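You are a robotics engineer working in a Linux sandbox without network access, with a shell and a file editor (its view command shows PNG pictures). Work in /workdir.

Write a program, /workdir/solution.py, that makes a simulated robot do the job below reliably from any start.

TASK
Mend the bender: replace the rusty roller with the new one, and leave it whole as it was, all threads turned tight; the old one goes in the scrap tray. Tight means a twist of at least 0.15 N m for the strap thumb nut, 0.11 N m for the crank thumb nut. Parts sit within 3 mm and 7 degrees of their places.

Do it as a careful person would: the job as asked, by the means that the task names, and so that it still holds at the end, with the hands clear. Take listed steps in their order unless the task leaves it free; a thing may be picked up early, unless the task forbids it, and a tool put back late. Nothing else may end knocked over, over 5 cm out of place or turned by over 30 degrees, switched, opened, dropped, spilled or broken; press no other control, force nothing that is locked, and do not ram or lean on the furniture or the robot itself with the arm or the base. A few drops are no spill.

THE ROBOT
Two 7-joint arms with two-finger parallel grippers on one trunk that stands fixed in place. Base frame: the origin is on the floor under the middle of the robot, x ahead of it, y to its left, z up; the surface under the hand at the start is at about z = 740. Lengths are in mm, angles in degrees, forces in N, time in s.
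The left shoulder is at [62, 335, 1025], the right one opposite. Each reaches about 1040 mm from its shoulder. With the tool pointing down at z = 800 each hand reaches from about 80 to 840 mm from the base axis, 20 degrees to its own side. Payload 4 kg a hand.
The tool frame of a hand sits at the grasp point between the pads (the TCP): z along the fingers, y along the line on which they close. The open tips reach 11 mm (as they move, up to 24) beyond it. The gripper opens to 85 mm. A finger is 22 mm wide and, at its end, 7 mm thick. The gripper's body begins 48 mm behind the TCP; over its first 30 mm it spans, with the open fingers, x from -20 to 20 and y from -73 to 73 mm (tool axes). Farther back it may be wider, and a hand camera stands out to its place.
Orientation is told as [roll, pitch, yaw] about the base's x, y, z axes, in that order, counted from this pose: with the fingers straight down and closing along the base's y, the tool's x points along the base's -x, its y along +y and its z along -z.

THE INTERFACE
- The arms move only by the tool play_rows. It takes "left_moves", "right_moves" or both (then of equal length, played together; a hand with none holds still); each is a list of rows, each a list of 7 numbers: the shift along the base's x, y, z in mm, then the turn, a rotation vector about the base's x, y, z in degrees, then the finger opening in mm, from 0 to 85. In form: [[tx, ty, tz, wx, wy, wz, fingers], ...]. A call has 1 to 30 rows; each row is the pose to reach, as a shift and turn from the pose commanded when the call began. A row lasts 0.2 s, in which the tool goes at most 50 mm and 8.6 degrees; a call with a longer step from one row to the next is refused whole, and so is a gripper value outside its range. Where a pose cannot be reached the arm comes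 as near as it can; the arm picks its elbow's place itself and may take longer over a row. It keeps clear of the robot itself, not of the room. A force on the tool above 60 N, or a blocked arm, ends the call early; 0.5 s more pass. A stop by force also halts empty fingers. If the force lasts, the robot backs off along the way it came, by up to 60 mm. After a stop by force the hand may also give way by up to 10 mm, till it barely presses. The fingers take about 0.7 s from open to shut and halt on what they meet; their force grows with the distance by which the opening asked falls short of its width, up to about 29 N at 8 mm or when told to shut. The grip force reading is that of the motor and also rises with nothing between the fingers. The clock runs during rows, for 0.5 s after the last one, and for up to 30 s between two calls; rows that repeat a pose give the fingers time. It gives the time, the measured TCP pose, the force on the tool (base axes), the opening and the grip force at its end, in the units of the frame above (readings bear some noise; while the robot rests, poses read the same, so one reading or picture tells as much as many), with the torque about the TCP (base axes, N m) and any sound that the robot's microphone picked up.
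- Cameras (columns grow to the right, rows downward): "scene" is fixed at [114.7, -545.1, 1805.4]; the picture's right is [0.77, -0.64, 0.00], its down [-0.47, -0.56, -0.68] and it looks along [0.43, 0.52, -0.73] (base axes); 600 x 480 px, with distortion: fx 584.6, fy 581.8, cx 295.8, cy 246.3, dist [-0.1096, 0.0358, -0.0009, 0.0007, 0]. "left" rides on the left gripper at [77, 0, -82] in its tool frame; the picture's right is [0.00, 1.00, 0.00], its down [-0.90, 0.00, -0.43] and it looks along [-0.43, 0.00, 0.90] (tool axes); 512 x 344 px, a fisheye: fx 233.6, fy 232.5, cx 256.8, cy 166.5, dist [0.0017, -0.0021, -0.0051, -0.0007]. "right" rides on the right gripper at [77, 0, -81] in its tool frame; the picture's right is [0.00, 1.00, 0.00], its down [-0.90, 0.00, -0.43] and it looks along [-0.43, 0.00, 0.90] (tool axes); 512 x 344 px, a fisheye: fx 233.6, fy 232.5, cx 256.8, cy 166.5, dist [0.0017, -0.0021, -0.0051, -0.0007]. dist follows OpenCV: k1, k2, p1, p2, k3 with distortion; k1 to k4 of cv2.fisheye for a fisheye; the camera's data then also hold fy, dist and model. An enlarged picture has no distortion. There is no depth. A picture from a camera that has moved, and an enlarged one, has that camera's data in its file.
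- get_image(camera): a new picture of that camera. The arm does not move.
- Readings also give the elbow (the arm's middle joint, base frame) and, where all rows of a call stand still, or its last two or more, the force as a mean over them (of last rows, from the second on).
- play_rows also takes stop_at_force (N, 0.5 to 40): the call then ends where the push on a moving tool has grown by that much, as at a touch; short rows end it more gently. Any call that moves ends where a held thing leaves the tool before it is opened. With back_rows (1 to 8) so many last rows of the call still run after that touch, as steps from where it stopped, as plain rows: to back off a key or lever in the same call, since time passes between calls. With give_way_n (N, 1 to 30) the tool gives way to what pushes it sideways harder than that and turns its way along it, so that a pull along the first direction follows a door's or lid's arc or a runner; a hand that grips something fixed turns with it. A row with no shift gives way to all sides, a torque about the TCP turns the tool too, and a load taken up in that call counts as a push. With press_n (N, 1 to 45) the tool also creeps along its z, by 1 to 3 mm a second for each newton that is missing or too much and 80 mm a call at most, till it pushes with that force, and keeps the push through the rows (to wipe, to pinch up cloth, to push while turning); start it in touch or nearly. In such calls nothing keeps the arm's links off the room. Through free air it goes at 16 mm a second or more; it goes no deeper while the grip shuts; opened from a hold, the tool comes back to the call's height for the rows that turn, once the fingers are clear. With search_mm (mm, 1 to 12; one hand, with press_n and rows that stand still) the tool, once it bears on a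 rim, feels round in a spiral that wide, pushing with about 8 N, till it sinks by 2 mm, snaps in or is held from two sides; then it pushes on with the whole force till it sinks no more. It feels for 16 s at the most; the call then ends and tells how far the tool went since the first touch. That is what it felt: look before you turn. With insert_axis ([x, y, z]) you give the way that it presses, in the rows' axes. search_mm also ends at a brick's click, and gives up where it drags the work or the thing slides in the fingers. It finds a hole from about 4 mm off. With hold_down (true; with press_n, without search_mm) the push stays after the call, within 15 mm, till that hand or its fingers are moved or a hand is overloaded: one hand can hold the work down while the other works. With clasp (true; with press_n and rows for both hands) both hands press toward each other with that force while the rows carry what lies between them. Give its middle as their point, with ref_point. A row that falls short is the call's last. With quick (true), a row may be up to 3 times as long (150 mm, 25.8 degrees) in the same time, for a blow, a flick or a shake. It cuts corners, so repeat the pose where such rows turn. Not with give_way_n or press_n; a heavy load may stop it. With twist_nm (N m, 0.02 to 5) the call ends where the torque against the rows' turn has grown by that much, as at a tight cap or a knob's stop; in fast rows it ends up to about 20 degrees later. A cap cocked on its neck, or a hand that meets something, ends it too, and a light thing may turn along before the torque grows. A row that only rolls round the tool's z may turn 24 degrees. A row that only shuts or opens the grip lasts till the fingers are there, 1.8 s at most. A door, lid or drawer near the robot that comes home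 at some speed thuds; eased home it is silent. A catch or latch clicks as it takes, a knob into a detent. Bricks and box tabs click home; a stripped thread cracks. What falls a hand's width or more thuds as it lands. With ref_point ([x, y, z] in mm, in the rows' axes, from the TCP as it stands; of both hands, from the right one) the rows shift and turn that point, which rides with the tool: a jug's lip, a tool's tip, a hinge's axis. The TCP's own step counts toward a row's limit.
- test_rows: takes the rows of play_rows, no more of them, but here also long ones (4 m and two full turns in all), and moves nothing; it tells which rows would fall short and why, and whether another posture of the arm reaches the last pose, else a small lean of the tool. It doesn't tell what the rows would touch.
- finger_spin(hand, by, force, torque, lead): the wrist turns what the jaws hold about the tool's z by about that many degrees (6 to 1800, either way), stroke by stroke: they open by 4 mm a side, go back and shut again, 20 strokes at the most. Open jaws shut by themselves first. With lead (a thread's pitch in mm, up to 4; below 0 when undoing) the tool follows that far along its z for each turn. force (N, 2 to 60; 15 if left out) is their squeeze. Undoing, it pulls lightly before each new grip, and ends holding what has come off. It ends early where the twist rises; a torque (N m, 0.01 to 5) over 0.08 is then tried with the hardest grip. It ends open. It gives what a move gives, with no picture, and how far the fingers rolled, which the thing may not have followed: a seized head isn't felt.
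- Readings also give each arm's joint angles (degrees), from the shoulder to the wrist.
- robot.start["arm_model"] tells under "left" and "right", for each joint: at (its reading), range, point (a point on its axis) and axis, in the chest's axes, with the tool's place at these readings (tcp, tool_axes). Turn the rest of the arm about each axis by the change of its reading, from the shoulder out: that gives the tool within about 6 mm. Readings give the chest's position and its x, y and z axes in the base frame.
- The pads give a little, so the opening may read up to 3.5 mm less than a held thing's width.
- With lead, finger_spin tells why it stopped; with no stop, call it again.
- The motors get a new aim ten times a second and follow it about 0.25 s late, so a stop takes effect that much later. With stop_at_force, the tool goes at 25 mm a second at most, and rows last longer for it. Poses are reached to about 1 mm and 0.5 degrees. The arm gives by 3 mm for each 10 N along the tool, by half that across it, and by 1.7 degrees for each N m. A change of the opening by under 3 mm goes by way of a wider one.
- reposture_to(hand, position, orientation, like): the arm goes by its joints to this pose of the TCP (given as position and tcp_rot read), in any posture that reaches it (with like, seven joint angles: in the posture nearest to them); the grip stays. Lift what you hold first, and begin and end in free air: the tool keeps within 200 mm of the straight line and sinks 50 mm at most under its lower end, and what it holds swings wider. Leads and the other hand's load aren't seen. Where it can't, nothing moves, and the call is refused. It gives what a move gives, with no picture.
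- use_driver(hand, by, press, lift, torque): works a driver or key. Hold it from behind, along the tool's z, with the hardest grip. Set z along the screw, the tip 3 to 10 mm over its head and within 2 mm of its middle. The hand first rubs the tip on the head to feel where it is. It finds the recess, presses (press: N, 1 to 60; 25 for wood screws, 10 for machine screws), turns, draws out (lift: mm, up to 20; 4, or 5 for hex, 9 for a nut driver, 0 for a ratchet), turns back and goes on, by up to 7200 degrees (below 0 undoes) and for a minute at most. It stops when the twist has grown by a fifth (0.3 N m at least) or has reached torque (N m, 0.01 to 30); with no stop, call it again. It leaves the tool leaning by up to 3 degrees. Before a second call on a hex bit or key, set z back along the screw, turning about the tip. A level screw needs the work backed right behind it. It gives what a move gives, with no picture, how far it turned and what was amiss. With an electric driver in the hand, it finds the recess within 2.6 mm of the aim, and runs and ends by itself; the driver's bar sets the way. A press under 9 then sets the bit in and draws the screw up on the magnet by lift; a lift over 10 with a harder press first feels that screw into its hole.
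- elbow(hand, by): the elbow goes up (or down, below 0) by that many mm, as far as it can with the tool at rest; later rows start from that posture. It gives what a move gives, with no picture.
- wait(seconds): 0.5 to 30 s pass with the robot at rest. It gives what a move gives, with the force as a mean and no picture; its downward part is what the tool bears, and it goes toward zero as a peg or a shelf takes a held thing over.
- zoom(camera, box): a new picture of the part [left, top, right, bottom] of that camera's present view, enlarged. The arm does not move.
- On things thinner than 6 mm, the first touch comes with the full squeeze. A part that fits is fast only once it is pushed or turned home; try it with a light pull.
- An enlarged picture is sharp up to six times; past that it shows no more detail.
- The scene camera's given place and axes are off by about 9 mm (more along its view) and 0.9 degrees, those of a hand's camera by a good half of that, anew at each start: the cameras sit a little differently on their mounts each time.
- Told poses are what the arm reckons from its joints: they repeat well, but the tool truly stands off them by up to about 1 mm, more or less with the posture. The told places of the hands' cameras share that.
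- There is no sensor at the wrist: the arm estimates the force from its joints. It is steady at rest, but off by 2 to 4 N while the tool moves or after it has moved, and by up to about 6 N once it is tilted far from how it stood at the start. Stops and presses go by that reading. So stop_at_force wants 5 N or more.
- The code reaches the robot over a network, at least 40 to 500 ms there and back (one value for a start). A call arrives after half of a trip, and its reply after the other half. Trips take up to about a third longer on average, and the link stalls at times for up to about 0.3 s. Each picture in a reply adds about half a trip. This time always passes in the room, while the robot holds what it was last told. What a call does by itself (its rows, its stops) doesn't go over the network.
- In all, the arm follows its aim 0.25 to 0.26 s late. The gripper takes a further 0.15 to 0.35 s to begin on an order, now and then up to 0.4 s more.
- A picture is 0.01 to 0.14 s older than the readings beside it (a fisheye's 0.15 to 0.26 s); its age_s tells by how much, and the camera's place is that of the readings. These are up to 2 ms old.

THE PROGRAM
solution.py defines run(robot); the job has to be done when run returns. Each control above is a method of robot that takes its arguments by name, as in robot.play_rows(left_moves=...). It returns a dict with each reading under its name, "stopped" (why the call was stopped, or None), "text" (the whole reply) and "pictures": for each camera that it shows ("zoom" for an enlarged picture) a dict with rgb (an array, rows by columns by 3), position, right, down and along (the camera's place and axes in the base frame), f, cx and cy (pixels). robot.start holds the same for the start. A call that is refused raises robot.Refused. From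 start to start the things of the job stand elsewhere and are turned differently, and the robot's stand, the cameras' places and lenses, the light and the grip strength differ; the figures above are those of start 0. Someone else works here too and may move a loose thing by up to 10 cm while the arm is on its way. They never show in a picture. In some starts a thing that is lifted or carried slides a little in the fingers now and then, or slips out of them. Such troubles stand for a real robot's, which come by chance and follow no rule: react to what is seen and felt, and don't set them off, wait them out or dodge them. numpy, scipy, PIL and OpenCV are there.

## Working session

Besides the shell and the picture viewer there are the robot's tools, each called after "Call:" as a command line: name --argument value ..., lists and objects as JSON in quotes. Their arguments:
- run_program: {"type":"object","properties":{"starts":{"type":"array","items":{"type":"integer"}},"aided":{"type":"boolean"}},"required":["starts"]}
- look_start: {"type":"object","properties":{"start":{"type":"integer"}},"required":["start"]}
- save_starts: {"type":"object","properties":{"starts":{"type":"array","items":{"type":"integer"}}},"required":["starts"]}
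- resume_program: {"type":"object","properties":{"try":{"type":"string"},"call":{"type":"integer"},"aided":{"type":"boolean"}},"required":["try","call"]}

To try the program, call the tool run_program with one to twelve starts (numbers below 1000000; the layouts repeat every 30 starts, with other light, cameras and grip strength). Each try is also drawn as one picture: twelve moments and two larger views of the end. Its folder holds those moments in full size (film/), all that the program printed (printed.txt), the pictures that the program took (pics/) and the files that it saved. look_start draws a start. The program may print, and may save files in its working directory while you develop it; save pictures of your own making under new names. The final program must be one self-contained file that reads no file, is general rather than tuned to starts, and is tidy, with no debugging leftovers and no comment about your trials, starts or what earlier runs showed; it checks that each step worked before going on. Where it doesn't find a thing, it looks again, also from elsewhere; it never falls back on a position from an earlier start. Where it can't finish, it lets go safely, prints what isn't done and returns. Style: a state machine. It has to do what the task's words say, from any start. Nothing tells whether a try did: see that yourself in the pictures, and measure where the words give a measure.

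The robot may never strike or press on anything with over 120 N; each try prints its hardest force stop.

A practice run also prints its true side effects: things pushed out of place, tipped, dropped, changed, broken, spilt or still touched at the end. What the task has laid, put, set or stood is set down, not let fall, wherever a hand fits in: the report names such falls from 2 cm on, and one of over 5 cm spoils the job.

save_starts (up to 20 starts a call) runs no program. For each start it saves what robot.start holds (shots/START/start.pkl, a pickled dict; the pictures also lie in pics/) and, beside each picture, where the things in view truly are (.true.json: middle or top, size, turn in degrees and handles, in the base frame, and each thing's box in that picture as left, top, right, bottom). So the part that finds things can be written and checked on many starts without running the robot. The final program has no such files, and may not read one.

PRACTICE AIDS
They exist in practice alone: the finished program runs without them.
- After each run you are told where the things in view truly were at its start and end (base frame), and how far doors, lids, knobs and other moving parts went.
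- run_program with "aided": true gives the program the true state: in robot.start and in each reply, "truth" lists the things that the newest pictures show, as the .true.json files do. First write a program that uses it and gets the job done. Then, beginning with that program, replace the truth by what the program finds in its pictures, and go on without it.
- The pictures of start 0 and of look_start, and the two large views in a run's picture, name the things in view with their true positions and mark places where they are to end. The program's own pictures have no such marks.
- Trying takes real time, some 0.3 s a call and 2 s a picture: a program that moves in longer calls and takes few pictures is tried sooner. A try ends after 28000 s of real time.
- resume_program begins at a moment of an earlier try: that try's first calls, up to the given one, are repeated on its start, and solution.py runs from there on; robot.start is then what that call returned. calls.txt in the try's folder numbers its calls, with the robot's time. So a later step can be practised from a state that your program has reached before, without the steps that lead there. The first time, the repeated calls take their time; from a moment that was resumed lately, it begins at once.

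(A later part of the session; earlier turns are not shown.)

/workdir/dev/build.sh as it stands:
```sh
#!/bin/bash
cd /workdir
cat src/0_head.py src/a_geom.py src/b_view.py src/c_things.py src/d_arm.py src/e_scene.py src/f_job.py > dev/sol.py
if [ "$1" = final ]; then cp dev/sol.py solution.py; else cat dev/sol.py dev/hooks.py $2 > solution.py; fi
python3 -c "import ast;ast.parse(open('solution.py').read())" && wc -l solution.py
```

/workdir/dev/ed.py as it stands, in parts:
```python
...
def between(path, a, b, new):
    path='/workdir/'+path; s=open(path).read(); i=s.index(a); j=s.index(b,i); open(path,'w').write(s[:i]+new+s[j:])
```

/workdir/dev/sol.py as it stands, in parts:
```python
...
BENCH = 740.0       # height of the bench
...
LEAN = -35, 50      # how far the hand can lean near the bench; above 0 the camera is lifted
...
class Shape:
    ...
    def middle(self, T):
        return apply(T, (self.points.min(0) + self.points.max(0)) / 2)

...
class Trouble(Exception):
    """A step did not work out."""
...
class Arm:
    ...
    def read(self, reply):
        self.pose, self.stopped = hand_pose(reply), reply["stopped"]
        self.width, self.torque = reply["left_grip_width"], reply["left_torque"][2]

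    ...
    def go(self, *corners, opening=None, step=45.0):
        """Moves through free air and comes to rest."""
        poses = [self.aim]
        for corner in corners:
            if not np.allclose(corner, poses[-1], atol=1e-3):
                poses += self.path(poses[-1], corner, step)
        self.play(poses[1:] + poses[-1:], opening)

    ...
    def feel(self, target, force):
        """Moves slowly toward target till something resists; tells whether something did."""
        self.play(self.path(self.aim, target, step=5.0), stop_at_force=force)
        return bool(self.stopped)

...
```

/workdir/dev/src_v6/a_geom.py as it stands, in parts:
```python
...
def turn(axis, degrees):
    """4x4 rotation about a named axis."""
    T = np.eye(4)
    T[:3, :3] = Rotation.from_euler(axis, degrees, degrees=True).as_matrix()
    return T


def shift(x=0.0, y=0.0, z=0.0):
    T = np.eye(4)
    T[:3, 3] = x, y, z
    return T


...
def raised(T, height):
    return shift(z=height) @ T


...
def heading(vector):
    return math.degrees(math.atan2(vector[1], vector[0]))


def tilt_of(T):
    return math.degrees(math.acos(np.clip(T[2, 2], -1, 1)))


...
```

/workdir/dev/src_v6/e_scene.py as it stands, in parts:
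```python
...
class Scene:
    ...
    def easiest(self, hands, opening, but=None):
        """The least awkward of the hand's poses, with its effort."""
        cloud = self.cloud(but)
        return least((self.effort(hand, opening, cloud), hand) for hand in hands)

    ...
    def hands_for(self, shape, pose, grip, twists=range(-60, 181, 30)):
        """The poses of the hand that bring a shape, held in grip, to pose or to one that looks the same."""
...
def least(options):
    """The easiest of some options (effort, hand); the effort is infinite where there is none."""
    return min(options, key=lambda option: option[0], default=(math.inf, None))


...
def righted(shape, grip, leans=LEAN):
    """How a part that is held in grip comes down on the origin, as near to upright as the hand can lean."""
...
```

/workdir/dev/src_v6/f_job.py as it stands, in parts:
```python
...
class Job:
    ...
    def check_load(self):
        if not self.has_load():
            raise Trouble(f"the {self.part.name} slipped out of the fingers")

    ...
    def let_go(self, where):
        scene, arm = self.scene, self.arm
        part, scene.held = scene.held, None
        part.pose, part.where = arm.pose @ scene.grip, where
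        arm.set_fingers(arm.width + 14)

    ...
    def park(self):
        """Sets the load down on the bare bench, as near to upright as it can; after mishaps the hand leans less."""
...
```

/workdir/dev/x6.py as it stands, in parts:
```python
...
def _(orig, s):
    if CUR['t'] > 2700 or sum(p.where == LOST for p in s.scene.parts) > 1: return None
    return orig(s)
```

```bash
cd /workdir && cat dev/ed.py && cat src/c_things.py | sed -n 1,200p
```

```text
def sub(path, a, b):
    path='/workdir/'+path; s=open(path).read(); assert s.count(a)==1, (path,s.count(a),a); open(path,'w').write(s.replace(a,b))
def between(path, a, b, new):
    path='/workdir/'+path; s=open(path).read(); i=s.index(a); j=s.index(b,i); open(path,'w').write(s[:i]+new+s[j:])
# ---------------------------------------------------------------- the things

class Shape:
    """What a thing looks like and where it is gripped; its origin is the middle of its foot.

    colour weighs the log of red, green and blue so that the points inside stand out from those outside
    by about 1. After a turn by period it looks the same (0: round). rests are the ways in which it may lie,
    the upright one first; it is set down in that one, or in landing. The pads bear on one of the contacts,
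    along its y, and their tips reach depth beyond it; the opening then reads about width.
    Its edges show within slack of the solids' ones.
    """

    def __init__(self, solids, colour, inside, outside, period=0, rests=(np.eye(4),), landing=None,
                 contacts=(), depth=0, width=0, slack=0.5):
        self.solids, self.colour, self.inside, self.outside = solids, np.array(colour), inside, outside
        self.period, self.slack, self.contacts, self.depth, self.width = period, slack, contacts, depth, width
        self.points = np.vstack([solid.fill(6) for solid in solids])
        self.rests = [self.grounded(rest) for rest in rests]
        self.landing = rests[0] if landing is None else landing

    def middle(self, T):
        return apply(T, (self.points.min(0) + self.points.max(0)) / 2)

    def lowest(self, T):
        return min(apply(T, self.points)[:, 2].min(), T[2, 3])

    def grounded(self, T):
        """T shifted so that the shape lies on the origin."""
        return shift(*-self.middle(T)[:2], -self.lowest(T)) @ T

    def turned(self, rest):
        """A rest in all the directions that look different."""
        period = self.period if abs(rest[2, 2]) > 0.99 else 360
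        return [turn("z", yaw) @ rest for yaw in range(0, period or 1, 12)]


def around(r, z, x=0.0):
    return circle(r, (x, 0, z), r * 0.6)[0]


def thumb_nut(r, collar, bore, colour):
    solids = [Cylinder(collar, 0, 5.3, rims=(0,)), Cylinder(r, 5.3, 15), Ring(bore, 15), Ring(bore, 0)]
    return Shape(solids, colour, around(0.62 * r, 12), around(r + 8, 8),
                 rests=[turn("y", tilt) for tilt in (0, 50, 90, 135, 180)],
                 contacts=[shift(z=10)], depth=7, width=1.93 * r)


def roller(colour):
    solids = [Cylinder(17.9, 0.2, 6.2), Cylinder(17.9, 9.6, 15.2), Cylinder(8, 0.2, 50.4, rims=(50.4,)),
              Ring(7, 52), Ring(4.28, 52), Ring(4.28, 0)]
    return Shape(solids, colour, np.vstack([around(13, 11), around(5.5, 45)]), around(27, 8),
                 rests=[turn("y", tilt) for tilt in (0, 90, 105)], contacts=[shift(z=41)], depth=11, width=15)


def strap(**gripping):
    solids = [Box((-70.6, -14.6, 0.3), (70.6, 14.6, 7.9)), Ring(8.85, 7.9), Ring(3.85, 7.9, 58), Ring(3.85, 7.9, -58)]
    rests = [turn("y", slope) @ turn("x", roll) for slope, roll in ((0, 0), (18, 0), (0, 45), (0, 90), (12, 90))]
    return Shape(solids, (1.0, 0, 1.5), grid([-45, -22, 22, 45, 66], [-8, 8], [8]), grid([-55, 0, 55], [-25, 25], [4]),
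                 period=180, rests=rests, **gripping)


RED_NUT = thumb_nut(14.7, 8, 4.28, (2.2, -2.2, 0))
BLACK_NUT = thumb_nut(12.25, 7, 3.29, (-2.2, 0, 0))
BRASS_ROLLER = roller((0, 2.0, -2.0))
RUSTY_ROLLER = roller((3.0, -3.0, 0))
STRAP = strap(contacts=[shift(z=4)], depth=2.7, width=29.5)
STRAP_ON_EDGE = strap(contacts=[shift(x, 0, 4) @ turn("x", 90) for x in (0, -25, 25, -50, 50)], depth=1, width=8,
                      landing=turn("x", 62))
CRANK = Shape(
    [Cylinder(12, 0, 14), Ring(4.28, 14), Box((10, -6.8, 3.5), (68, 6.8, 9)),
     Cylinder(6.2, 11, 18, 62, rims=(11,), sides=False), Cylinder(8.5, 18, 37, 62, rims=(35,))],
    (0, -2.2, 0), np.vstack([around(8, 10)[::2], grid([18, 26, 34, 42], [0], [8]), grid([59, 65], [0], [22, 32])]),
    np.vstack([grid([22, 40], [-17, 17], [-4, 20]), [(0, 21, -8), (0, -21, 22), (-21, 0, 7), (82, 0, 20)]]),
    period=360, rests=[turn("y", 3), turn("x", 88), turn("x", -88)],
    contacts=[shift(30, 0, 7), shift(62, 0, 28) @ turn("z", 90)], depth=5, width=13.5)
TRAY = Shape(
    [Wall((-46, y, 0), (46, y + 3, 28.5)) for y in (-55, 52)]
    + [Wall((x, -46, 0), (x + 3, 46, 28.5)) for x in (-55, 52)],
    (1.6, -1.6, 0), grid([-44, 0, 44], [-44, 0, 44], [20]),
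    np.vstack([grid([-68, 68], [-35, 35], [15]), grid([-35, 35], [-68, 68], [15])]), period=90, slack=1.2)
TRAY_FLOOR = Box((-52, -52, 0), (52, 52, 4))
# The bender's fixed frame has its origin on the bench under the spindle.
FRAME_STEPS = [Box((-72.5, -99, 0), (36.5, 99, 20)), Box((-61.4, -84, 20), (25, 84, 32)),
               Cylinder(13, 32, 48, -32.5, -30), Cylinder(13, 32, 48, -32.5, 30)]
FRAME = Shape(
    FRAME_STEPS + [Cylinder(4, 32, 109, rims=())] + [Ring(r, 48, -32.5, y) for r in (6.5, 10.5) for y in (-30, 30)]
    + [solid for y in (-58, 58) for solid in (Cylinder(8, 32, 54, 0, y), Cylinder(3, 54, 72, 0, y, rims=()))],
    (-4.0, 4.0, 0), grid([-52, -40, -28], [-74, -60, 60, 74], [32]),
    np.vstack([grid([-45, -20, 10], [-92, 92], [20]), [(0, 0, 113), (-60, 0, 120)]]), period=360)

ON_BENDER, JAMMED, LOOSE, LOST = "on the bender", "jammed", "loose", "lost"
IN_HAND, IN_TRAY = "in the hand", "in the tray"


class Thing:
    """A thing of the job. A part has its seat in the bender's frame, on a pin whose top is at the height pin."""

    def __init__(self, name, shape, where=LOOSE, seat=None, pin=0, pitch=0, tight=0):
        self.name, self.shape, self.where, self.seat, self.pin = name, shape, where, seat, pin
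        self.pitch, self.tight = pitch, tight
        self.pose = None
        self.checked = self.doubted = False
        self.mishaps = self.takes = 0

    @property
    def entry(self):
        """How far a part slides down its pin."""
        return self.pin - self.seat[2, 3] - TURNS * self.pitch


def finger_boxes(opening, inset=0.0):
    """The two fingers in the hand's frame."""
    inner = opening / 2 - inset
    steps = [(11, 8, -TIP, -14), (11, 18, -14, 14), (19, 36, 14, 48)]
    return [Box((-x, y, low), (x, y + thick, high)) for x, thick, low, high in steps for y in (inner, -inner - thick)]


HAND_BODY = [Box((-20, -73, 48), (20, 73, 78)), Box((-45, -52, 70), (45, 52, 300)),
             Box((-108, -22, 68), (-45, 22, 125))]
```

```bash
cd /workdir && python3 - <<'EOF'
exec(open('dev/ed.py').read())
between('src/e_scene.py', '        shape, toward = self.old.shape, self.arm.shoulder[:2]', '    def bare_spot',
'''        shape, middle = self.old.shape, self.tray.pose[:2, 3]
        rest = shift(*middle, BENCH + 4) @ righted(shape, grip, LEAN if tilt_of(grip) < 36 else (0, 0))
        hands = [shift(*middle - shape.middle(hand @ grip)[:2]) @ hand for hand in self.hands_for(shape, rest, grip)]
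        toward, options = turn("z", heading(self.arm.shoulder[:2] - middle))[:3, 0], []
        for nearer in (0, 15):
            effort, hand = self.easiest([shift(*nearer * toward) @ hand for hand in hands], 30, but=self.old)
            options.append((effort + nearer / 20, hand))
        return least(options)

''')
between('src/f_job.py', '        """Lowers the load till it rests, and lets go."""', '    def park(self)',
'''        """Lowers the load till it rests, and lets go; after mishaps it is less sure how the load hangs."""
        arm, scene, doubt = self.arm, self.scene, 7 + 3 * self.part.mishaps
        self.check_load()
        arm.go(raised(hand, doubt + 7))
        for force in (5, 8):
            touched = arm.feel(raised(hand, -doubt), force)
            self.check_load()
            if touched and arm.pose[2, 3] < hand[2, 3] + doubt + 2:
                self.let_go(where)
                self.part.pose = hand @ scene.grip
                arm.go(raised(arm.aim, 40))
                return
        raise Trouble(f"the {self.part.name} did not come to rest")

''')
EOF
sed -n 1,90p src/a_geom.py; awk 'length>120' src/*.py
```

```text
# ---------------------------------------------------------------- geometry

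def turn(axis, degrees):
    """4x4 rotation about a named axis."""
    T = np.eye(4)
    T[:3, :3] = Rotation.from_euler(axis, degrees, degrees=True).as_matrix()
    return T


def shift(x=0.0, y=0.0, z=0.0):
    T = np.eye(4)
    T[:3, 3] = x, y, z
    return T


def small_motion(q):
    """4x4 from a shift (mm) and a rotation vector (degrees)."""
    T = shift(*q[:3])
    T[:3, :3] = Rotation.from_rotvec(q[3:6], degrees=True).as_matrix()
    return T


def raised(T, height):
    return shift(z=height) @ T


def apply(T, points):
    return np.asarray(points, float) @ T[:3, :3].T + T[:3, 3]


def rotvec(T):
    return Rotation.from_matrix(T[:3, :3]).as_rotvec(degrees=True)


def yaw_of(T):
    return math.degrees(math.atan2(T[1, 0] - T[0, 1], T[0, 0] + T[1, 1]))


def heading(vector):
    return math.degrees(math.atan2(vector[1], vector[0]))


def tilt_of(T):
    return math.degrees(math.acos(np.clip(T[2, 2], -1, 1)))


def lean_of(hand):
    """How far a hand leans about its closing line; above 0 the camera is lifted."""
    return math.degrees(math.atan2(-hand[2, 0], hand[2, 2]))


def apart(A, B):
    """Level distance between two poses."""
    return float(np.linalg.norm(A[:2, 3] - B[:2, 3]))


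def wrap(degrees, period=360.0):
    return (degrees + period / 2) % period - period / 2


def grid(*axes):
    return np.stack(np.meshgrid(*axes, indexing="ij"), -1).reshape(-1, len(axes))


def span(half, step):
    n = round(half / step)
    return np.arange(-n, n + 1) * step


def line(a, b, spacing):
    """Points along a segment, and their tangents."""
    a, b = np.array(a, float), np.array(b, float)
    length = np.linalg.norm(b - a)
    n = max(2, round(length / spacing))
    return a + (np.arange(n)[:, None] + 0.5) / n * (b - a), np.tile((b - a) / length, (n, 1))


def circle(r, centre, spacing):
    """Points along a level circle, and their tangents."""
    a = np.linspace(0, 2 * np.pi, max(12, round(2 * np.pi * r / spacing)), endpoint=False)
    return (np.c_[r * np.cos(a), r * np.sin(a), 0 * a] + centre, np.c_[-np.sin(a), np.cos(a), 0 * a])


def slab(start, way, low, high):
    """Range of t for which start + t * way lies between low and high."""
    way = np.where(np.abs(way) < 1e-9, 1e-9, way)
    a, b = (low - start) / way, (high - start) / way
    return np.minimum(a, b), np.maximum(a, b)
```

```bash
cd /workdir && sed -e 's/if RNG.random() > (P_OFF.*: return orig/if part is not s.old: return orig/' dev/x6.py | head -24 > dev/x10.py && cat >> dev/x10.py <<'EOF'
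    if s.scene.old.checked or CUR['t'] > 1500: return None
    return orig(s)
EOF
cat dev/x10.py | tail -22; dev/build.sh dev dev/x10.py
```

```text
    arm = s.arm; part = s.held
    if RNG is None: RNG = np.random.default_rng(int(abs(arm.robot.start['left_position'][0] * 10)) + SEED)
    key = part and (part.name, s.old.where == ON_BENDER)
    if not part or key in DROPPED or tilt_of(s.grip) > 31: return orig(s, target, opening)
    DROPPED.add(key)
    if part is not s.old: return orig(s, target, opening)
    got = []; arm.go = lambda *c, **k: got.extend(c)
    try: orig(s, target, opening)
    except Trouble: pass
    del arm.go
    poses = [arm.aim]
    for c in got[:-1]:
        if not np.allclose(c, poses[-1], atol=1e-3): poses += arm.path(poses[-1], c, 25)
    poses = (poses[1:] + poses[-1:] * 3)[:30]
    k = int(RNG.integers(0, len(poses) - 3)); w = arm.width + 9; want = apart(poses[min(k + 2, len(poses) - 1)], s.bender.pose); poses = poses[:k + 4]
    arm.send([row(arm.aim, T, 0 if i < k else w) for i, T in enumerate(poses)], poses[-1])
    arm.set_fingers(0)
    print('DROP', part.name, round(want))
    raise Trouble('dropped on purpose')
SEED, P_OFF, P_ON = 3, 0.33, 0.33
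    if s.scene.old.checked or CUR['t'] > 1500: return None
    return orig(s)Traceback (most recent call last):
  File "<string>", line 1, in <module>
    import ast;ast.parse(open('solution.py').read())
               ~~~~~~~~~^^^^^^^^^^^^^^^^^^^^^^^^^^^^
    return compile(source, filename, mode, flags,
                   _feature_version=feature_version, optimize=optimize)
  File "<unknown>", line 1823
    if s.scene.old.checked or CUR['t'] > 1500: return None
IndentationError: unexpected indent
```

```bash
cd /workdir && sed -e 's/if RNG.random() > (P_OFF.*: return orig/if part is not s.old: return orig/' -e "s/if CUR\['t'\] > 2700 or/if s.scene.old.checked or CUR['t'] > 1500 or/" dev/x6.py > dev/x10.py; tail -6 dev/x10.py; dev/build.sh dev dev/x10.py
```

```text
    raise Trouble('dropped on purpose')
SEED, P_OFF, P_ON = 3, 0.33, 0.33
@hook(Job, 'survey')
def _(orig, s):
    if s.scene.old.checked or CUR['t'] > 1500 or sum(p.where == LOST for p in s.scene.parts) > 1: return None
    return orig(s)
1826 solution.py
```

Call:
run_program --starts '[27,3,8,14,16,22]' --aided true

```text
start 27: the program ran to its end; ended at 636 s after 229 calls; force stops 0; side effects: none; picture: runs/037_start27/film.png
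truly, at the start (base frame, mm): guide roller middle [513.0, 140.0, 780.0], turned -90.0 degrees; guide roller middle [513.0, 80.0, 780.0], turned -90.0 degrees; new roller middle [479.0, -48.0, 766.0], turned 12.0 degrees; top strap middle [546.0, 110.0, 798.0], turned -90.0 degrees; bender crank middle [516.0, 110.0, 843.0], turned 180.0 degrees; strap thumb nut middle [546.0, 168.0, 809.0], turned -90.0 degrees; strap thumb nut middle [546.0, 52.0, 809.0], turned -90.0 degrees; crank thumb nut middle [546.0, 110.0, 846.0], turned -90.0 degrees; rusty roller middle [546.0, 110.0, 798.0], turned -90.0 degrees; tray top [613.0, -94.0, 744.0], turned -96.0 degrees; scrap tray middle [613.0, -94.0, 755.0], turned -96.0 degrees
truly, at the end (base frame, mm): guide roller middle [513.0, 140.0, 780.0], turned -90.0 degrees; guide roller middle [513.0, 80.0, 780.0], turned -90.0 degrees; new roller middle [479.0, -48.0, 766.0], turned 12.0 degrees; top strap middle [532.0, 275.0, 744.0], turned 180.0 degrees; bender crank middle [532.0, 350.0, 759.0], turned 180.0 degrees; strap thumb nut middle [412.0, 95.0, 747.0], turned 149.0 degrees; strap thumb nut middle [410.0, 171.0, 747.0], turned 178.0 degrees; crank thumb nut middle [486.0, -131.0, 747.0], turned 157.0 degrees; rusty roller middle [613.0, -95.0, 770.0], turned -180.0 degrees; tray top [613.0, -94.0, 744.0], turned -96.0 degrees; scrap tray middle [613.0, -94.0, 755.0], turned -96.0 degrees; ukulele neck block middle [688.0, -290.0, 766.0], turned -90.0 degrees; bridge plate middle [768.0, -290.0, 751.0], turned -90.0 degrees; bridge plate rest middle [768.0, -290.0, 744.0], turned -90.0 degrees; ukulele end block middle [848.0, -290.0, 769.0], turned -90.0 degrees; leaflet middle [906.0, 151.0, 873.0], turned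 -94.0 degrees
END t 635.1 calls 229 mishaps 1 elbow (385.1, 'c89') leant 0 cpu 36

start 3: the program ran to its end; ended at 615 s after 229 calls; force stops 0; side effects: none; picture: runs/037_start3/film.png
truly, at the start (base frame, mm): guide roller middle [513.0, 190.0, 780.0], turned -90.0 degrees; guide roller middle [513.0, 130.0, 780.0], turned -90.0 degrees; new roller middle [407.0, 132.0, 766.0], turned 27.0 degrees; top strap middle [546.0, 160.0, 798.0], turned -90.0 degrees; bender crank middle [516.0, 160.0, 843.0], turned 180.0 degrees; strap thumb nut middle [546.0, 218.0, 809.0], turned -90.0 degrees; strap thumb nut middle [546.0, 102.0, 809.0], turned -90.0 degrees; crank thumb nut middle [546.0, 160.0, 846.0], turned -90.0 degrees; rusty roller middle [546.0, 160.0, 798.0], turned -90.0 degrees; tray top [643.0, -79.0, 744.0], turned -93.0 degrees; scrap tray middle [643.0, -79.0, 755.0], turned -93.0 degrees; ukulele neck block middle [688.0, -240.0, 766.0], turned -90.0 degrees
truly, at the end (base frame, mm): guide roller middle [513.0, 190.0, 780.0], turned -90.0 degrees; guide roller middle [513.0, 130.0, 780.0], turned -90.0 degrees; new roller middle [407.0, 132.0, 766.0], turned 27.0 degrees; top strap middle [486.0, -66.0, 744.0], turned 90.0 degrees; bender crank middle [531.0, 400.0, 759.0], turned 180.0 degrees; strap thumb nut middle [560.0, 9.0, 747.0], turned 152.0 degrees; strap thumb nut middle [456.0, 325.0, 747.0], turned -159.0 degrees; crank thumb nut middle [531.0, 324.0, 747.0], turned -88.0 degrees; rusty roller middle [645.0, -72.0, 758.0], turned 27.0 degrees; tray top [643.0, -79.0, 744.0], turned -93.0 degrees; scrap tray middle [643.0, -79.0, 755.0], turned -93.0 degrees; ukulele neck block middle [688.0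, -240.0, 766.0], turned -90.0 degrees; bridge plate middle [768.0, -240.0, 751.0], turned -90.0 degrees; bridge plate rest middle [768.0, -240.0, 744.0], turned -90.0 degrees; ukulele end block middle [848.0, -240.0, 769.0], turned -90.0 degrees; leaflet middle [876.0, 234.0, 873.0], turned -73.0 degrees
END t 614.7 calls 229 mishaps 1 elbow (423.9, 'c87') leant 0 cpu 38

start 8: the program ran to its end; ended at 641 s after 242 calls; force stops 0; side effects: none; picture: runs/037_start8/film.png
truly, at the start (base frame, mm): guide roller middle [613.0, 240.0, 780.0], turned -90.0 degrees; guide roller middle [613.0, 180.0, 780.0], turned -90.0 degrees; new roller middle [593.0, 495.0, 766.0], turned -70.0 degrees; top strap middle [646.0, 210.0, 798.0], turned -90.0 degrees; bender crank middle [616.0, 210.0, 843.0], turned 180.0 degrees; strap thumb nut middle [646.0, 268.0, 809.0], turned -90.0 degrees; strap thumb nut middle [646.0, 152.0, 809.0], turned -90.0 degrees; crank thumb nut middle [646.0, 210.0, 846.0], turned -90.0 degrees; rusty roller middle [646.0, 210.0, 798.0], turned -90.0 degrees; tray top [691.0, 28.0, 744.0], turned -53.0 degrees
truly, at the end (base frame, mm): guide roller middle [613.0, 240.0, 780.0], turned -90.0 degrees; guide roller middle [613.0, 180.0, 780.0], turned -90.0 degrees; new roller middle [593.0, 495.0, 766.0], turned -70.0 degrees; top strap middle [512.0, 239.0, 744.0], turned -90.0 degrees; bender crank middle [646.0, 436.0, 759.0], turned -180.0 degrees; strap thumb nut middle [586.0, 376.0, 747.0], turned -152.0 degrees; strap thumb nut middle [661.0, 360.0, 747.0], turned -84.0 degrees; crank thumb nut middle [586.0, -30.0, 747.0], turned -166.0 degrees; rusty roller middle [691.0, 29.0, 761.0], turned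 124.0 degrees; tray top [691.0, 28.0, 744.0], turned -53.0 degrees; scrap tray middle [691.0, 28.0, 755.0], turned -53.0 degrees; ukulele neck block middle [788.0, -190.0, 766.0], turned -90.0 degrees; leaflet middle [962.0, 162.0, 873.0], turned -82.0 degrees; bridge plate middle [868.0, -190.0, 751.0], turned -90.0 degrees; bridge plate rest middle [868.0, -190.0, 744.0], turned -90.0 degrees; ukulele end block middle [948.0, -190.0, 769.0], turned -90.0 degrees
END t 641.3 calls 242 mishaps 1 elbow (418.1, 'c33') leant 0 cpu 57

start 14: the program ran to its end; ended at 664 s after 236 calls; force stops 0; side effects: none; picture: runs/037_start14/film.png
truly, at the start (base frame, mm): guide roller middle [513.0, 240.0, 780.0], turned -90.0 degrees; guide roller middle [513.0, 180.0, 780.0], turned -90.0 degrees; new roller middle [591.0, 377.0, 766.0], turned 31.0 degrees; top strap middle [546.0, 210.0, 798.0], turned -90.0 degrees; bender crank middle [516.0, 210.0, 843.0], turned 180.0 degrees; strap thumb nut middle [546.0, 268.0, 809.0], turned -90.0 degrees; strap thumb nut middle [546.0, 152.0, 809.0], turned -90.0 degrees; crank thumb nut middle [546.0, 210.0, 846.0], turned -90.0 degrees; rusty roller middle [546.0, 210.0, 798.0], turned -90.0 degrees; tray top [693.0, 131.0, 744.0], turned -93.0 degrees
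truly, at the end (base frame, mm): guide roller middle [513.0, 240.0, 780.0], turned -90.0 degrees; guide roller middle [513.0, 180.0, 780.0], turned -90.0 degrees; new roller middle [591.0, 377.0, 766.0], turned 31.0 degrees; top strap middle [486.0, -15.0, 744.0], turned 90.0 degrees; bender crank middle [530.0, 450.0, 759.0], turned -180.0 degrees; strap thumb nut middle [576.0, 60.0, 747.0], turned -111.0 degrees; strap thumb nut middle [561.0, -16.0, 747.0], turned 158.0 degrees; crank thumb nut middle [501.0, 374.0, 747.0], turned -152.0 degrees; rusty roller middle [733.0, 110.0, 770.0], turned 177.0 degrees; tray top [733.0, 111.0, 744.0], turned -107.0 degrees; scrap tray middle [733.0, 111.0, 755.0], turned -107.0 degrees; leaflet middle [903.0, 230.0, 873.0], turned -93.0 degrees; ukulele neck block middle [688.0, -190.0, 766.0], turned -90.0 degrees; bridge plate middle [768.0, -190.0, 751.0], turned -90.0 degrees; bridge plate rest middle [768.0, -190.0, 744.0], turned -90.0 degrees; ukulele end block middle [848.0, -190.0, 769.0], turned -90.0 degrees
END t 663.0 calls 236 mishaps 1 elbow (457.0, 'c87') leant 0 cpu 44

start 16: the program ran to its end; ended at 809 s after 267 calls; force stops 0; side effects: none; picture: runs/037_start16/film.png
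truly, at the start (base frame, mm): guide roller middle [514.0, 140.0, 780.0], turned -90.0 degrees; guide roller middle [514.0, 80.0, 780.0], turned -90.0 degrees; new roller middle [588.0, 284.0, 766.0], turned 79.0 degrees; top strap middle [546.0, 110.0, 798.0], turned -90.0 degrees; bender crank middle [516.0, 110.0, 843.0], turned 180.0 degrees; strap thumb nut middle [546.0, 168.0, 809.0], turned -90.0 degrees; strap thumb nut middle [546.0, 52.0, 809.0], turned -90.0 degrees; crank thumb nut middle [546.0, 110.0, 846.0], turned -90.0 degrees; rusty roller middle [546.0, 110.0, 798.0], turned -90.0 degrees; tray top [615.0, -52.0, 744.0], turned -68.0 degrees; scrap tray middle [615.0, -52.0, 755.0], turned -68.0 degrees
truly, at the end (base frame, mm): guide roller middle [514.0, 140.0, 780.0], turned -90.0 degrees; guide roller middle [514.0, 80.0, 780.0], turned -90.0 degrees; new roller middle [588.0, 284.0, 766.0], turned 79.0 degrees; top strap middle [501.0, -130.0, 744.0], turned 90.0 degrees; bender crank middle [532.0, 365.0, 759.0], turned -180.0 degrees; strap thumb nut middle [442.0, -25.0, 747.0], turned -173.0 degrees; strap thumb nut middle [425.0, 95.0, 747.0], turned 171.0 degrees; crank thumb nut middle [486.0, 290.0, 747.0], turned 178.0 degrees; rusty roller middle [614.0, -49.0, 758.0], turned -122.0 degrees; tray top [615.0, -52.0, 744.0], turned -68.0 degrees; scrap tray middle [615.0, -52.0, 755.0], turned -68.0 degrees; ukulele neck block middle [688.0, -290.0, 766.0], turned -90.0 degrees; bridge plate middle [768.0, -290.0, 751.0], turned -90.0 degrees; leaflet middle [854.0, 128.0, 873.0], turned -87.0 degrees; bridge plate rest middle [768.0, -290.0, 744.0], turned -90.0 degrees; ukulele end block middle [848.0, -290.0, 769.0], turned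 -90.0 degrees
END t 808.9 calls 267 mishaps 1 elbow (396.1, 'c86') leant 0 cpu 152

start 22: the program ran to its end; ended at 620 s after 230 calls; force stops 0; side effects: none; picture: runs/037_start22/film.png
truly, at the start (base frame, mm): guide roller middle [464.0, 190.0, 780.0], turned -90.0 degrees; guide roller middle [464.0, 130.0, 780.0], turned -90.0 degrees; new roller middle [352.0, 180.0, 766.0], turned 96.0 degrees; top strap middle [496.0, 160.0, 798.0], turned -90.0 degrees; bender crank middle [466.0, 160.0, 843.0], turned 180.0 degrees; strap thumb nut middle [496.0, 218.0, 809.0], turned -90.0 degrees; strap thumb nut middle [496.0, 102.0, 809.0], turned -90.0 degrees; crank thumb nut middle [496.0, 160.0, 846.0], turned -90.0 degrees; rusty roller middle [496.0, 160.0, 798.0], turned -90.0 degrees; tray top [494.0, -70.0, 744.0], turned -109.0 degrees; scrap tray middle [494.0, -70.0, 755.0], turned -109.0 degrees; ukulele neck block middle [638.0, -240.0, 766.0], turned -90.0 degrees
truly, at the end (base frame, mm): guide roller middle [464.0, 190.0, 780.0], turned -90.0 degrees; guide roller middle [464.0, 130.0, 780.0], turned -90.0 degrees; new roller middle [352.0, 180.0, 766.0], turned 96.0 degrees; top strap middle [483.0, 325.0, 744.0], turned -180.0 degrees; bender crank middle [497.0, 415.0, 759.0], turned -180.0 degrees; strap thumb nut middle [362.0, 100.0, 747.0], turned 145.0 degrees; strap thumb nut middle [376.0, 265.0, 747.0], turned 172.0 degrees; crank thumb nut middle [406.0, 9.0, 747.0], turned 141.0 degrees; rusty roller middle [493.0, -72.0, 770.0], turned -22.0 degrees; tray top [494.0, -71.0, 744.0], turned -108.0 degrees; scrap tray middle [494.0, -71.0, 755.0], turned -108.0 degrees; ukulele neck block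 middle [638.0, -240.0, 766.0], turned -90.0 degrees; bridge plate middle [718.0, -240.0, 751.0], turned -90.0 degrees; bridge plate rest middle [718.0, -240.0, 744.0], turned -90.0 degrees; ukulele end block middle [798.0, -240.0, 769.0], turned -90.0 degrees
END t 619.7 calls 230 mishaps 1 elbow (437.9, 'c89') leant 0 cpu 40
```

```bash
cd /workdir && cp src/*.py dev/src_v6/ && dev/build.sh
```

```text
1798 solution.py
```

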